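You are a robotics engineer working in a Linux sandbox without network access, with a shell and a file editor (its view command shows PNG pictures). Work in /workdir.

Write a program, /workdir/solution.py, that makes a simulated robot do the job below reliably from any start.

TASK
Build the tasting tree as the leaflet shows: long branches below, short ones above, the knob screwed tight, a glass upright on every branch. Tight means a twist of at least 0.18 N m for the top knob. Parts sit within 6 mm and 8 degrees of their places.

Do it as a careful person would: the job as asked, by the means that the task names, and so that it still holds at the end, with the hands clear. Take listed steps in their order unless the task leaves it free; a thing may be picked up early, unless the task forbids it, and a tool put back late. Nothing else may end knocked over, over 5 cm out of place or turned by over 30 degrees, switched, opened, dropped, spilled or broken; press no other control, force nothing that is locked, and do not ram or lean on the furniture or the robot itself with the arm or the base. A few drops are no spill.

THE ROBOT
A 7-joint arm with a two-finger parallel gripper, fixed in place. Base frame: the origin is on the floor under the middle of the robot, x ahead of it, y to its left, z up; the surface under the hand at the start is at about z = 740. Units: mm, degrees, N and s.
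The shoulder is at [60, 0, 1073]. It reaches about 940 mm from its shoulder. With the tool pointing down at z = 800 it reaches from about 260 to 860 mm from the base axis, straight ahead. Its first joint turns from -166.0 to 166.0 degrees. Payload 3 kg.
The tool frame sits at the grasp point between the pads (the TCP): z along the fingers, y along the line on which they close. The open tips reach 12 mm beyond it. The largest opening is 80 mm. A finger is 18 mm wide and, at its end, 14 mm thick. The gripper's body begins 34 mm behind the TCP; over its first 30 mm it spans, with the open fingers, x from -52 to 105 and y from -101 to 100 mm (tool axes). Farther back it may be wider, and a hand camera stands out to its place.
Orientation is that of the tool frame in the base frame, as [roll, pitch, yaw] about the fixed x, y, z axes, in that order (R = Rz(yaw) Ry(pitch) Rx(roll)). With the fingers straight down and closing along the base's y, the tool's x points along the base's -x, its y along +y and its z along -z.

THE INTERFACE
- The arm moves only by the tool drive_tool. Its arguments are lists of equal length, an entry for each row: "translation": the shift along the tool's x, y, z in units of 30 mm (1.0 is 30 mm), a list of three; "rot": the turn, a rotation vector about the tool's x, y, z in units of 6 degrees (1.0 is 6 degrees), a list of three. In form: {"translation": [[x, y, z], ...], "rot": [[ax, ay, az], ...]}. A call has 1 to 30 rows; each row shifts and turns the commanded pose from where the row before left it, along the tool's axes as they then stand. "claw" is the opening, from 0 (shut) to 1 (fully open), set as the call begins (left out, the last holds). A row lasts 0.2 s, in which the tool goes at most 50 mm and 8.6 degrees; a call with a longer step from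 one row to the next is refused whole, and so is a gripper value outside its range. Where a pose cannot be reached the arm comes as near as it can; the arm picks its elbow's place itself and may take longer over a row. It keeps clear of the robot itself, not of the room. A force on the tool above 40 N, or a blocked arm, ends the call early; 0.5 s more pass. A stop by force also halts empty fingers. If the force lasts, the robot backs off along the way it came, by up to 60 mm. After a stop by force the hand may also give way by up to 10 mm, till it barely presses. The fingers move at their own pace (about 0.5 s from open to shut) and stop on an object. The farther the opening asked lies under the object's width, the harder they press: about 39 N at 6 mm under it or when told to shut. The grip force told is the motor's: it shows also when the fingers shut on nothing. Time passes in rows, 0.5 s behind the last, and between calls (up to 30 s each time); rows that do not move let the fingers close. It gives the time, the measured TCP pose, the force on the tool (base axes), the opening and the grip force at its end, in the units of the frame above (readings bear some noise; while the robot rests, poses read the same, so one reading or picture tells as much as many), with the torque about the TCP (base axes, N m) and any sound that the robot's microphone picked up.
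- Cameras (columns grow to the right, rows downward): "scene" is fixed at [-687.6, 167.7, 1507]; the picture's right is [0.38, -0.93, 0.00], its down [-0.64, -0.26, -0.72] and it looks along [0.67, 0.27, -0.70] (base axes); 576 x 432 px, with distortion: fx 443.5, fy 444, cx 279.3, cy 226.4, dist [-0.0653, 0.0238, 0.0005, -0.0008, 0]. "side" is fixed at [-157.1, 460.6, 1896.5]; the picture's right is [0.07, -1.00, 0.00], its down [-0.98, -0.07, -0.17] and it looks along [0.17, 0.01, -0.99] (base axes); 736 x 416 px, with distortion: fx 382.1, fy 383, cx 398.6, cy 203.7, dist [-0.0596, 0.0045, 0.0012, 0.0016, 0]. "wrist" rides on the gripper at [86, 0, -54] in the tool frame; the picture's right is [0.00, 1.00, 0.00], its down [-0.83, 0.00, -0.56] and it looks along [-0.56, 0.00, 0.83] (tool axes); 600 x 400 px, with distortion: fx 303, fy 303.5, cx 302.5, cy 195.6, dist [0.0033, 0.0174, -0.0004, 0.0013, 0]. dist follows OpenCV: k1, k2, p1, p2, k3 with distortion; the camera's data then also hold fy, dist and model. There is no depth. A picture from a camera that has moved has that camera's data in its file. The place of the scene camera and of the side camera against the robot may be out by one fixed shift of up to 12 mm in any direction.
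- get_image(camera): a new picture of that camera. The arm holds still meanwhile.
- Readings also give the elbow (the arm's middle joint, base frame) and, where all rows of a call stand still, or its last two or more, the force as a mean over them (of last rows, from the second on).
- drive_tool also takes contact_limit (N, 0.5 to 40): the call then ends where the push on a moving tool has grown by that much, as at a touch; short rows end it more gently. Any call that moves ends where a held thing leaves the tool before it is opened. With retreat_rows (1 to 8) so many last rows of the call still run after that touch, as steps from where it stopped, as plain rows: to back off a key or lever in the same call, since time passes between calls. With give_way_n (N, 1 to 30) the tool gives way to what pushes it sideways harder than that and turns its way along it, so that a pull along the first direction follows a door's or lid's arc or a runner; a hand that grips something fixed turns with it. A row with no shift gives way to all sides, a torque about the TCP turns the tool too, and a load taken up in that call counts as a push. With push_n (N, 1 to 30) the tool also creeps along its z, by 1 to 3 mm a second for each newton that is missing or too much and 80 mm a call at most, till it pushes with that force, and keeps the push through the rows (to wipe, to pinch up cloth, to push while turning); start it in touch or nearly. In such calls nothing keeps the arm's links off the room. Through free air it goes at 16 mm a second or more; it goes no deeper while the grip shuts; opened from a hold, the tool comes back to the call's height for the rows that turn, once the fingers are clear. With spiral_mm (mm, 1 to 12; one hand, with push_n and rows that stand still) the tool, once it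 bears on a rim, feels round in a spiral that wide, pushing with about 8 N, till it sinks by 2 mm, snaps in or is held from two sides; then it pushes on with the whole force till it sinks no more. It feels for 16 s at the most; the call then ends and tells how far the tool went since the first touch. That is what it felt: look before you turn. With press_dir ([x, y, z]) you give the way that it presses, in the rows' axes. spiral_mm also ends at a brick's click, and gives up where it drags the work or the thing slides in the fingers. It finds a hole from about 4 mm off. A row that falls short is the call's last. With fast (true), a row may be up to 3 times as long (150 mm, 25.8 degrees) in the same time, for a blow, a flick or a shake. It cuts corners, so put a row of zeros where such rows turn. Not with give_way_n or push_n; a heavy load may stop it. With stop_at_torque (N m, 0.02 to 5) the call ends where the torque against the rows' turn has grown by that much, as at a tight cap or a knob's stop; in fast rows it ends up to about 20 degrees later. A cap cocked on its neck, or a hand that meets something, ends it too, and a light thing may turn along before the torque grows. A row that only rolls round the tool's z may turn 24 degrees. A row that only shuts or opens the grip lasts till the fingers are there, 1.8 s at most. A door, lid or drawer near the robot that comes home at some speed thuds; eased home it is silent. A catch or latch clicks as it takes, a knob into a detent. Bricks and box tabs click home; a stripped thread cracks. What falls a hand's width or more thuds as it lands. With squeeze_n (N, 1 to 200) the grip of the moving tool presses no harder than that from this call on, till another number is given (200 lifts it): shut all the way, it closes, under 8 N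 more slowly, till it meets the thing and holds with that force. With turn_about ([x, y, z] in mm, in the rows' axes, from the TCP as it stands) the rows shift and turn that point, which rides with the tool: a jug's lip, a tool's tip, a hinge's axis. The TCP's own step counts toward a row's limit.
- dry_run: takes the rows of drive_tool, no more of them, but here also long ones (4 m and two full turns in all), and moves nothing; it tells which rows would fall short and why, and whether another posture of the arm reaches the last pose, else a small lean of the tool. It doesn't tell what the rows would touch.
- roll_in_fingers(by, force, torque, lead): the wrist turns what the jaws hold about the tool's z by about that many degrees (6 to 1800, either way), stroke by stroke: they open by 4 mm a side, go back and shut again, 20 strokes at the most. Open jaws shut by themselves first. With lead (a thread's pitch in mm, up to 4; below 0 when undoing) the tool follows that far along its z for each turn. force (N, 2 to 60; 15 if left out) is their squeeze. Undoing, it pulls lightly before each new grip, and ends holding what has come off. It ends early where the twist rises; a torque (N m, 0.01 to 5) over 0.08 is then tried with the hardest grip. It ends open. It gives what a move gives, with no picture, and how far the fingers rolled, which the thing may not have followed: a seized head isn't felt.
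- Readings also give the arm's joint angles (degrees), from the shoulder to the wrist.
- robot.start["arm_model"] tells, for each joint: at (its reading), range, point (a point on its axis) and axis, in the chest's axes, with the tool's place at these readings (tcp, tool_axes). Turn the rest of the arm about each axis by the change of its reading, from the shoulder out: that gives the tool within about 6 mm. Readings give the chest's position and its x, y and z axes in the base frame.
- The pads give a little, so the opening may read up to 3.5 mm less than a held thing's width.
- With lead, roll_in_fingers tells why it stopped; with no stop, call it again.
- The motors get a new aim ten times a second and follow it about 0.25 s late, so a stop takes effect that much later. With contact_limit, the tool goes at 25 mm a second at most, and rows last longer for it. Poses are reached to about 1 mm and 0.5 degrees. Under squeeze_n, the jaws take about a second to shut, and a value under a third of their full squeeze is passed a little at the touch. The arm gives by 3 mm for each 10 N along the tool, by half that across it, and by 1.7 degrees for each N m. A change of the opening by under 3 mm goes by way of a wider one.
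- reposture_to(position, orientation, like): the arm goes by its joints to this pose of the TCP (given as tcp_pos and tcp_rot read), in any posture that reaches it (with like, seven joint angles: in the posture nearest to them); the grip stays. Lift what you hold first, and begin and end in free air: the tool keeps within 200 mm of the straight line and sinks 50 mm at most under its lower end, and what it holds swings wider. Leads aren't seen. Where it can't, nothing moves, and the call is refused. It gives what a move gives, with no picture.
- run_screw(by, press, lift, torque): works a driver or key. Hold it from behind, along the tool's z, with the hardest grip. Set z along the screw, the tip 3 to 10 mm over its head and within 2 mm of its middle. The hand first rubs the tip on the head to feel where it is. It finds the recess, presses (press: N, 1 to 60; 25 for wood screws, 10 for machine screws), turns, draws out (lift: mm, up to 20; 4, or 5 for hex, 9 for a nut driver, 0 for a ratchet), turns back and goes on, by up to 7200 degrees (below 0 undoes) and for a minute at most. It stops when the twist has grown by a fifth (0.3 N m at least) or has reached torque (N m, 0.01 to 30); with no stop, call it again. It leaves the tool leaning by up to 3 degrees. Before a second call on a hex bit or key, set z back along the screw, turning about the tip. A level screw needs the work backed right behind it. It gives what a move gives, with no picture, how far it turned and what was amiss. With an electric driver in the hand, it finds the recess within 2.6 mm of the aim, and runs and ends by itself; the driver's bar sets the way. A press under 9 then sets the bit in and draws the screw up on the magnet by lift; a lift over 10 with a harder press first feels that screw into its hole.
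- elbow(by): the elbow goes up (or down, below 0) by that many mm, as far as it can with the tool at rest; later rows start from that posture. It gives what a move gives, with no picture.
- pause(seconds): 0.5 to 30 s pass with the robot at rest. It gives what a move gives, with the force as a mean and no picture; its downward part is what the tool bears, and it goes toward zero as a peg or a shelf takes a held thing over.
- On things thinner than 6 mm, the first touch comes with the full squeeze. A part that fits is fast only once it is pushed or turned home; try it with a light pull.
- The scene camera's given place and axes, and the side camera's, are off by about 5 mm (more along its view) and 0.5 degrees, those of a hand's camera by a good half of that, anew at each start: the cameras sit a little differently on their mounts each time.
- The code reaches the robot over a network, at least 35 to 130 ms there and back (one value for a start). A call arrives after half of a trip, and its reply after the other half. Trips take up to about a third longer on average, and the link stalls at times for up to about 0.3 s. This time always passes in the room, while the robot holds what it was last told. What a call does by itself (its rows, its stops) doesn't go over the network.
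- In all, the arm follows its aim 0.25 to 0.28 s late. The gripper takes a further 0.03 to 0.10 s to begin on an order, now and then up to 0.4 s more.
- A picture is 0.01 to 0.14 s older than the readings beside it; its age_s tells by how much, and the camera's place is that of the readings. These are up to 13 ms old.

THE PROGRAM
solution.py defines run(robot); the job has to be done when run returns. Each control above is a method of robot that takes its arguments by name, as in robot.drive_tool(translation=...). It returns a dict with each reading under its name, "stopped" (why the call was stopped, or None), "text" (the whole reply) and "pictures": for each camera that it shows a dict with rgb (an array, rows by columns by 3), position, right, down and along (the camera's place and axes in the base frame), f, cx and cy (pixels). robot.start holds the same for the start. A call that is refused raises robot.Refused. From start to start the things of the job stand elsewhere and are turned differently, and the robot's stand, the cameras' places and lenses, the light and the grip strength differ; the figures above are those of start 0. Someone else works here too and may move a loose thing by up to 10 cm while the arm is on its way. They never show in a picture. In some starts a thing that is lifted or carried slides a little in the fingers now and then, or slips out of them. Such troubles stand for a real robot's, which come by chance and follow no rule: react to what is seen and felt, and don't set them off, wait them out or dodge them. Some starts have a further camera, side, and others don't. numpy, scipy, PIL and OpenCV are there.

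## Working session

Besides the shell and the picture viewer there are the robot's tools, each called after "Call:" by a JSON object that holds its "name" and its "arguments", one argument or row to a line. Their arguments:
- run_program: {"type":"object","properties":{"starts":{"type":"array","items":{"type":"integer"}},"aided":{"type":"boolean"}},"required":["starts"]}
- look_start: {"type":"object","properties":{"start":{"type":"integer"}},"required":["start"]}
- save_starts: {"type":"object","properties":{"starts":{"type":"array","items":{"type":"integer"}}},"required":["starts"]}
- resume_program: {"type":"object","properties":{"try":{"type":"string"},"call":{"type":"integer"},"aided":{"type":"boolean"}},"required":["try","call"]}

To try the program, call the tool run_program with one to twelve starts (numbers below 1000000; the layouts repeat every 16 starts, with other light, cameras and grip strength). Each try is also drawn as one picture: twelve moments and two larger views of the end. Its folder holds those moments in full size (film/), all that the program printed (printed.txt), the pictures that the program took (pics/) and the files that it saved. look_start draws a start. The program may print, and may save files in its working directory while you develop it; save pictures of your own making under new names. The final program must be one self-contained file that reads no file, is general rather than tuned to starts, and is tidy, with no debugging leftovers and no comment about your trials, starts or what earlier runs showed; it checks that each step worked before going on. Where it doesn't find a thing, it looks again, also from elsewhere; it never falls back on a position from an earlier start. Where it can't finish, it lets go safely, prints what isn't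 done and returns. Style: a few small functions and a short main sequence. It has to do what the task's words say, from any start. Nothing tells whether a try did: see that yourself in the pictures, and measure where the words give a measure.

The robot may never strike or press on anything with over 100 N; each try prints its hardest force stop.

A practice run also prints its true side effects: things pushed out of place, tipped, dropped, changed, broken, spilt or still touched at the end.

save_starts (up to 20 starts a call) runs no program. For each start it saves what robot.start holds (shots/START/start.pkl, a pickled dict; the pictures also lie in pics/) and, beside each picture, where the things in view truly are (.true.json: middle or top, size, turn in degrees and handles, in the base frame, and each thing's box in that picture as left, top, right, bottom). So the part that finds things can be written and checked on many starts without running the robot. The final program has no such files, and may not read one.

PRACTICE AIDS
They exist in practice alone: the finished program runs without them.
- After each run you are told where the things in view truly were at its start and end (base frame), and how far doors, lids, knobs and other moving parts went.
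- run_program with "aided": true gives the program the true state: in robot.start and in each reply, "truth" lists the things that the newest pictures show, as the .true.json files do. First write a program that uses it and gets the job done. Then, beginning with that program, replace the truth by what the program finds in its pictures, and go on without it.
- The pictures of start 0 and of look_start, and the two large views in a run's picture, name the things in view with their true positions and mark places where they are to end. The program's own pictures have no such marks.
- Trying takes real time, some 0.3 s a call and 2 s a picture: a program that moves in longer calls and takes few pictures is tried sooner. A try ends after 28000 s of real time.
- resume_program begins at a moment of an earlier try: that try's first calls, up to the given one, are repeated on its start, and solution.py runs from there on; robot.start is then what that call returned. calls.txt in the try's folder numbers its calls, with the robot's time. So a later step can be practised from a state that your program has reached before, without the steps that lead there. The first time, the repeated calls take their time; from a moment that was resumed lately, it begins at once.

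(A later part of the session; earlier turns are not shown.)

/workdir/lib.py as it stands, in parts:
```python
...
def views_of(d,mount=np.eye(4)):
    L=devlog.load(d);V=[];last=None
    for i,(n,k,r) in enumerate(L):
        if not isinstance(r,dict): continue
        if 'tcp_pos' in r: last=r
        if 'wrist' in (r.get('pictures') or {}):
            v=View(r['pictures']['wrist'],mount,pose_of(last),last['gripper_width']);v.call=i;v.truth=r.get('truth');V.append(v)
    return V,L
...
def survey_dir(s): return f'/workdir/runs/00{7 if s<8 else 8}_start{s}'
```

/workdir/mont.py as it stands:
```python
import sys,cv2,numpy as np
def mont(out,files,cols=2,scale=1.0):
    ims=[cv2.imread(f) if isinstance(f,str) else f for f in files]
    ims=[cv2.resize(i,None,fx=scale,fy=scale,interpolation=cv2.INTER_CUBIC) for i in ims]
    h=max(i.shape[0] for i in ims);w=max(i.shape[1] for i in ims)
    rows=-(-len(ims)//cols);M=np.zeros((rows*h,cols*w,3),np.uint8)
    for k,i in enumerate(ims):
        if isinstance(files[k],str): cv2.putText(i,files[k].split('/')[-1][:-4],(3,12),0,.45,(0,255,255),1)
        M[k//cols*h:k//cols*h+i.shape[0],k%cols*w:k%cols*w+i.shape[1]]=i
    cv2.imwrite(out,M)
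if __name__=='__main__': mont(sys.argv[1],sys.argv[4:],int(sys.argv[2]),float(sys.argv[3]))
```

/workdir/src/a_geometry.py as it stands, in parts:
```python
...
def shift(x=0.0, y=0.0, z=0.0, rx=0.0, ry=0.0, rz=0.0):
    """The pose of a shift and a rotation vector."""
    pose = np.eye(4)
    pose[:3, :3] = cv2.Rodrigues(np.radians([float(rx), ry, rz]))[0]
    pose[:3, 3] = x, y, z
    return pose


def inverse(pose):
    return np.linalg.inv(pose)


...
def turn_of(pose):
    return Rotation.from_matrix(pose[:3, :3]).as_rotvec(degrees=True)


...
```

View /workdir/v/a.png

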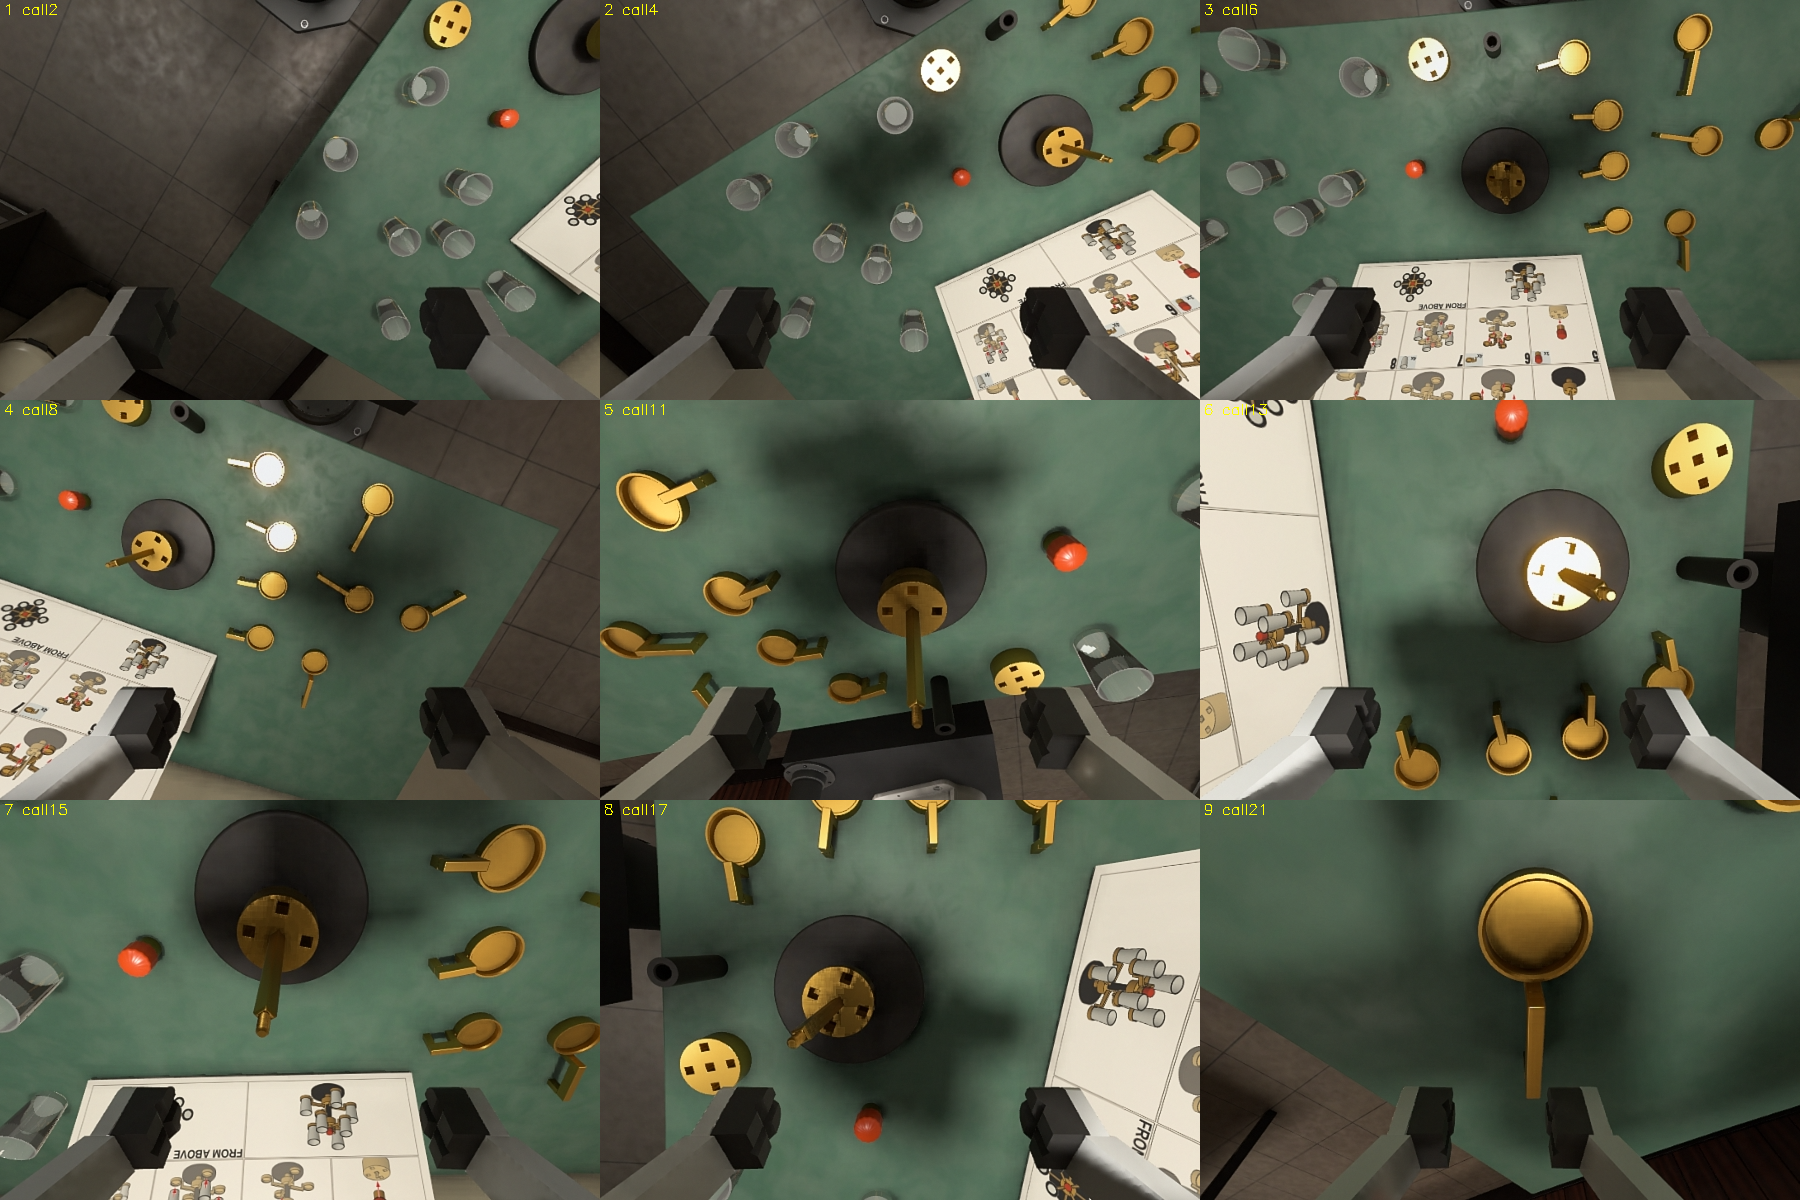

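```bash
cd /workdir; python - <<'E'
from lib import *
V,L=views_of('runs/010_start1')
c0=inverse(V[0].hand)@V[0].stated
for v in V:
    c=inverse(v.hand)@v.stated;print(v.call,c[:3,3],turn_of(inverse(c0)@c), v.lens['position'],v.lens['age_s'])
for i in range(34,50): print(i,L[i][2].get('tcp_pos'),L[i][2].get('tcp_rot'),L[i][2].get('joint angles'),L[i][2].get('elbow'))
print(L[40][2]['text'])
E
```

```text
0 [ 86.9   0.9 -54.9] [ 0. -0.  0.] [ 401.4  205.3 1076.4] 0.052
2 [ 86.57   0.69 -54.64] [-0.01  0.07 -0.01] [ 410.9  247.1 1263.4] 0.051
4 [ 86.56   0.76 -54.47] [-0.04 -0.04 -0.14] [ 273.1  369.8 1262.1] 0.041
6 [ 85.6    0.18 -54.98] [-0.07  0.1  -0.04] [  95.4  429.7 1262.3] 0.041
8 [ 85.62   1.03 -54.74] [-0.14 -0.   -0.04] [ -86.2  402.8 1261.5] 0.035
11 [ 86.41  -0.86 -54.7 ] [-0.01 -0.05 -0.07] [ 134.9  682.8 1017.6] 0.026
13 [ 85.78  -0.29 -55.  ] [-0.11 -0.06 -0.1 ] [ 140.8  542.2 1055.4] 0.035
15 [ 86.07   0.86 -54.8 ] [-0.08  0.06 -0.05] [  90.   405.5 1017.5] 0.04
17 [ 87.3    0.8  -54.73] [ 0.01  0.06 -0.06] [  61.1  540.7 1057.6] 0.038
21 [ 86.35  -0.92 -54.85] [-0.1  -0.07 -0.06] [-319.6  572.7  879. ] 0.047
25 [ 85.86  -0.64 -54.95] [-0.05 -0.05 -0.04] [-306.9  560.2  818.8] 0.05
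27 [ 86.22  -0.74 -54.75] [-0.07 -0.08 -0.11] [-307.5  558.9  867.2] 0.051
31 [ 85.77  -0.58 -54.55] [-0.11 -0.06 -0.12] [253.1 537.4 939.3] 0.041
34 [ 85.23  -0.55 -54.85] [-0.09 -0.03 -0.14] [251.3 537.4 896.7] 0.025
50 [ 84.98  -0.43 -54.35] [-0.12 -0.01 -0.09] [252.4 538.2 866.9] 0.035
53 [ 85.27  -0.45 -54.85] [-0.12 -0.02 -0.1 ] [252.  537.  937.9] 0.049
34 None None None None
35 [167.2, 541.6, 835.2] [-180.0, 0.5, -3.8] [49.4, 26.2, 28.1, 126.0, -21.7, 32.5, -82.7] [163.2, 182.8, 1324.8]
36 [167.1, 542.6, 833.2] [-179.8, 0.1, -3.8] [50.0, 26.4, 27.6, 125.9, -22.5, 32.2, -81.9] [164.9, 181.0, 1323.4]
37 [167.1, 542.6, 833.2] [-179.8, 0.1, -3.8] [50.0, 26.4, 27.6, 125.9, -22.5, 32.2, -81.9] [164.9, 181.0, 1323.4]
38 [167.7, 543.9, 831.0] [-179.8, 0.1, -3.8] [50.1, 26.9, 27.4, 125.5, -22.7, 32.1, -81.8] [166.5, 184.2, 1319.8]
39 [167.6, 543.7, 829.9] [-179.8, 0.1, -3.8] [50.2, 27.0, 27.3, 125.5, -22.9, 32.0, -81.7] [164.4, 182.4, 1321.7]
40 [167.4, 543.7, 827.4] [-179.8, 0.1, -3.8] [50.4, 27.4, 27.1, 125.5, -23.1, 31.8, -81.5] [163.5, 185.9, 1320.0]
41 [167.5, 543.8, 826.2] [-179.8, 0.1, -3.8] [50.4, 27.5, 27.0, 125.4, -23.3, 31.6, -81.4] [162.0, 185.8, 1321.4]
42 [167.8, 543.0, 823.4] [-179.8, 0.1, -3.8] [50.5, 27.8, 26.8, 125.5, -23.6, 31.3, -81.2] [164.9, 191.4, 1318.4]
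43 [167.6, 543.0, 820.6] [-179.8, 0.1, -3.8] [50.7, 28.2, 26.5, 125.4, -23.8, 31.0, -81.0] [165.8, 187.3, 1317.0]
44 [167.3, 543.9, 818.2] [-179.8, 0.1, -3.8] [51.0, 28.6, 26.3, 125.2, -24.1, 30.9, -80.8] [170.1, 191.1, 1317.2]
45 [167.2, 543.8, 816.8] [-179.8, 0.1, -3.8] [51.1, 28.8, 26.2, 125.1, -24.3, 30.7, -80.7] [168.0, 190.6, 1312.9]
46 [166.2, 543.4, 815.7] [-179.8, 0.1, -3.8] [51.2, 28.9, 26.1, 125.2, -24.4, 30.6, -80.5] [168.0, 190.6, 1312.9]
47 [166.6, 543.2, 815.4] [-179.8, 0.1, -3.8] [51.1, 28.9, 26.1, 125.2, -24.4, 30.5, -80.5] [168.0, 190.6, 1312.9]
48 [167.6, 542.6, 813.8] [-179.8, 0.1, -3.8] [51.1, 29.1, 26.0, 125.3, -24.6, 30.3, -80.5] [170.0, 194.6, 1314.4]
49 [167.5, 543.6, 812.7] [-179.8, 0.1, -3.8] [51.3, 29.3, 25.9, 125.1, -24.7, 30.3, -80.4] [169.2, 195.7, 1315.3]
clock: 81.9
tcp_pos: [167.4, 543.7, 827.4]
tcp_rot: [-179.8, 0.1, -3.8]
wrist_force: [-1.3, 0.1, -0.3]
mean force: [0.09, -0.1, -0.66]
torque: [-0.01, 0.02, 0.01]
gripper_width: 8.2
gripper_force: 31.4
joint angles: [50.4, 27.4, 27.1, 125.5, -23.1, 31.8, -81.5]
elbow: [163.5, 185.9, 1320.0]
joints allow a turn about the tool's z of: [250.0, -150.0]
chest position: [0.2, -0.1, 1072.9]
chest axes: [[1.0, 0.0, 0.0], [0.0, 1.0, 0.0], [0.0, 0.0, 1.0]]
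```

```bash
cd /workdir; python - <<'E'
from lib import *
C=[]
for s in range(16):
    V,L=views_of(survey_dir(s));c=np.array([np.r_[(inverse(v.hand)@v.stated)[:3,3],turn_of(inverse(shift(ry=-34)@shift(rz=90))@inverse(v.hand)@v.stated)] for v in V]);C.append(c)
C=np.array(C);print('mean',C.mean((0,1)),'per-start sd',C.mean(1).std(0),'within',C.std(1).mean(0))
CAM=shift(*C.mean((0,1))[:3])@shift(ry=-34)@shift(rz=90)@shift(0,0,0,*C.mean((0,1))[3:]);print(CAM.round(4))
def six(p): return np.r_[p[:3,3],turn_of(p)]
for d in ('runs/010_start1','runs/009_start1',survey_dir(2)):
    V,L=views_of(d);vv={v.call:v for v in V};aim=V[0].stated@inverse(CAM);print(d)
    for i,(n,k,r) in enumerate(L):
        if n=='drive_tool':
            for t,w in zip(k['translation'],k['rot']): aim=aim@shift(*np.array(t)*30,*np.array(w)*6)
        if i in vv:
            h=vv[i].stated@inverse(CAM);print(i,'cam-cmd',h[:3,3]-aim[:3,3],turn_of(h@inverse(aim)),'read-cam',vv[i].hand[:3,3]-h[:3,3])
E
```

```text
mean [ 86.32   0.08 -54.86  -0.21  -0.     0.02] per-start sd [0.29 0.38 0.18 0.02 0.04 0.06] within [0.68 0.75 0.24 0.05 0.05 0.05]
[[ -0.    -0.83  -0.56  86.32]
 [  1.    -0.    -0.     0.08]
 [ -0.    -0.56   0.83 -54.86]
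 [  0.     0.     0.     1.  ]]
runs/010_start1
0 cam-cmd [0. 0. 0.] [-0. -0.  0.] read-cam [ 0.63 -0.84  0.04]
2 cam-cmd [0.06 0.45 0.38] [-0.1   0.2   0.02] read-cam [ 0.73 -0.41  0.19]
4 cam-cmd [-0.49 -1.63 -0.8 ] [-0.1   0.09 -0.02] read-cam [ 0.81 -0.05  0.31]
6 cam-cmd [-1.36  1.97 -0.36] [-0.07  0.02  0.04] read-cam [ 0.24 -0.77  0.09]
8 cam-cmd [ 0.24  0.6  -1.51] [-0.11 -0.31  0.07] read-cam [ 1.19 -0.36  0.23]
11 cam-cmd [-1.13  0.92 -0.09] [0.05 0.02 0.06] read-cam [ 0.89 -0.36  0.22]
13 cam-cmd [ 0.32  0.34 -1.44] [-0.02  0.12 -0.03] read-cam [ 0.6  -0.43  0.05]
15 cam-cmd [-0.58  0.26 -0.83] [-0.25  0.1   0.26] read-cam [ 0.91 -0.33  0.03]
17 cam-cmd [-0.72 -0.3  -0.37] [-0.11 -0.09  0.08] read-cam [ 1.12 -0.78 -0.23]
21 cam-cmd [-0.44  0.64 -0.77] [ 0.12  0.23 -0.05] read-cam [ 0.83 -0.65 -0.06]
25 cam-cmd [ 0.37  0.64 -0.51] [-0.08  0.22 -0.14] read-cam [ 0.87 -0.16 -0.1 ]
27 cam-cmd [-0.07 -0.63 -2.09] [-0.12  0.19 -0.11] read-cam [ 0.71 -0.49  0.08]
31 cam-cmd [ 1.72  0.88 -2.48] [ 0.41 -0.01  0.03] read-cam [ 0.56 -0.7   0.22]
34 cam-cmd [-0.48  0.35 -1.42] [ 0.04 -0.33 -0.03] read-cam [ 1.07 -0.65 -0.04]
50 cam-cmd [-0.25  0.75 -2.24] [ 0.29 -0.02 -0.14] read-cam [ 1.37 -0.54  0.4 ]
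53 cam-cmd [-0.75 -0.52 -1.24] [ 0.3  -0.03 -0.14] read-cam [ 1.08 -0.55 -0.1 ]
runs/009_start1
0 cam-cmd [0. 0. 0.] [-0. -0.  0.] read-cam [ 0.63 -0.84  0.04]
2 cam-cmd [ 0.2   0.24 -0.39] [-0.09  0.07 -0.1 ] read-cam [ 0.88 -0.2   0.06]
4 cam-cmd [-0.69 -1.13 -0.56] [-0.15 -0.23 -0.18] read-cam [ 1.1  -0.21  0.45]
6 cam-cmd [-1.78  1.48  0.02] [-0.26  0.08  0.25] read-cam [ 0.63 -0.45 -0.06]
8 cam-cmd [-0.22  1.04 -1.15] [-0.07  0.08 -0.07] read-cam [ 0.91 -0.73  0.24]
11 cam-cmd [-0.89  0.98  0.18] [ 0.12 -0.12  0.02] read-cam [ 0.98 -0.39  0.09]
13 cam-cmd [ 0.45  0.47 -1.21] [-0.1  -0.17  0.1 ] read-cam [ 0.66 -0.96  0.28]
15 cam-cmd [-0.24  0.74 -0.34] [0.04 0.08 0.07] read-cam [ 0.73 -0.52 -0.14]
17 cam-cmd [-0.72 -0.36 -1.24] [0.06 0.02 0.08] read-cam [ 1.2  -0.47  0.23]
21 cam-cmd [ 0.37  0.33 -1.24] [-0.16 -0.09 -0.04] read-cam [ 0.81 -0.67 -0.05]
25 cam-cmd [ 0.53  0.57 -1.26] [-0.18 -0.17  0.14] read-cam [ 0.99 -0.41 -0.01]
27 cam-cmd [ 0.74 -0.79 -1.55] [-0.17 -0.24  0.17] read-cam [ 0.73 -0.68 -0.02]
30 cam-cmd [-0.02  0.26 -0.04] [-0.06  0.18 -0.28] read-cam [ 0.85 -0.47 -0.01]
33 cam-cmd [0.23 2.06 1.06] [-0.51 -0.14 -0.23] read-cam [ 0.69 -0.67  0.37]
35 cam-cmd [-0.39  1.85  7.02] [-1.18  0.1  -0.13] read-cam [ 0.86 -1.   -0.03]
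38 cam-cmd [ 0.26  0.13 -0.36] [-0.09  0.08 -0.09] read-cam [ 1.   -0.65  0.15]
/workdir/runs/007_start2
0 cam-cmd [0. 0. 0.] [ 0.  0. -0.] read-cam [-0.11 -1.25  0.02]
2 cam-cmd [-0.96 -3.05 -0.84] [ 0.29  0.05 -0.22] read-cam [ 0.28 -1.   -0.16]
4 cam-cmd [-0.95 -1.24  1.07] [ 0.11 -0.09 -0.06] read-cam [ 0.62 -0.94 -0.56]
6 cam-cmd [-0.61  1.09 -2.63] [0.14 0.08 0.17] read-cam [ 0.47 -1.2   0.34]
8 cam-cmd [-0.13 -0.06 -0.5 ] [-0.1  -0.23 -0.2 ] read-cam [ 0.29 -0.81 -0.25]
10 cam-cmd [ 0.79 -1.23 -2.33] [-0.15  0.11  0.11] read-cam [ 0.5  -1.22 -0.  ]
12 cam-cmd [-0.25 -0.38 -1.28] [-0.03 -0.08  0.06] read-cam [ 0.36 -1.08  0.09]
14 cam-cmd [0.33 0.12 0.48] [ 0.11 -0.16  0.03] read-cam [ 0.62 -1.13 -0.22]
16 cam-cmd [ 0.7  -0.59  0.1 ] [-0.15 -0.16  0.13] read-cam [ 0.41 -1.09 -0.33]
```

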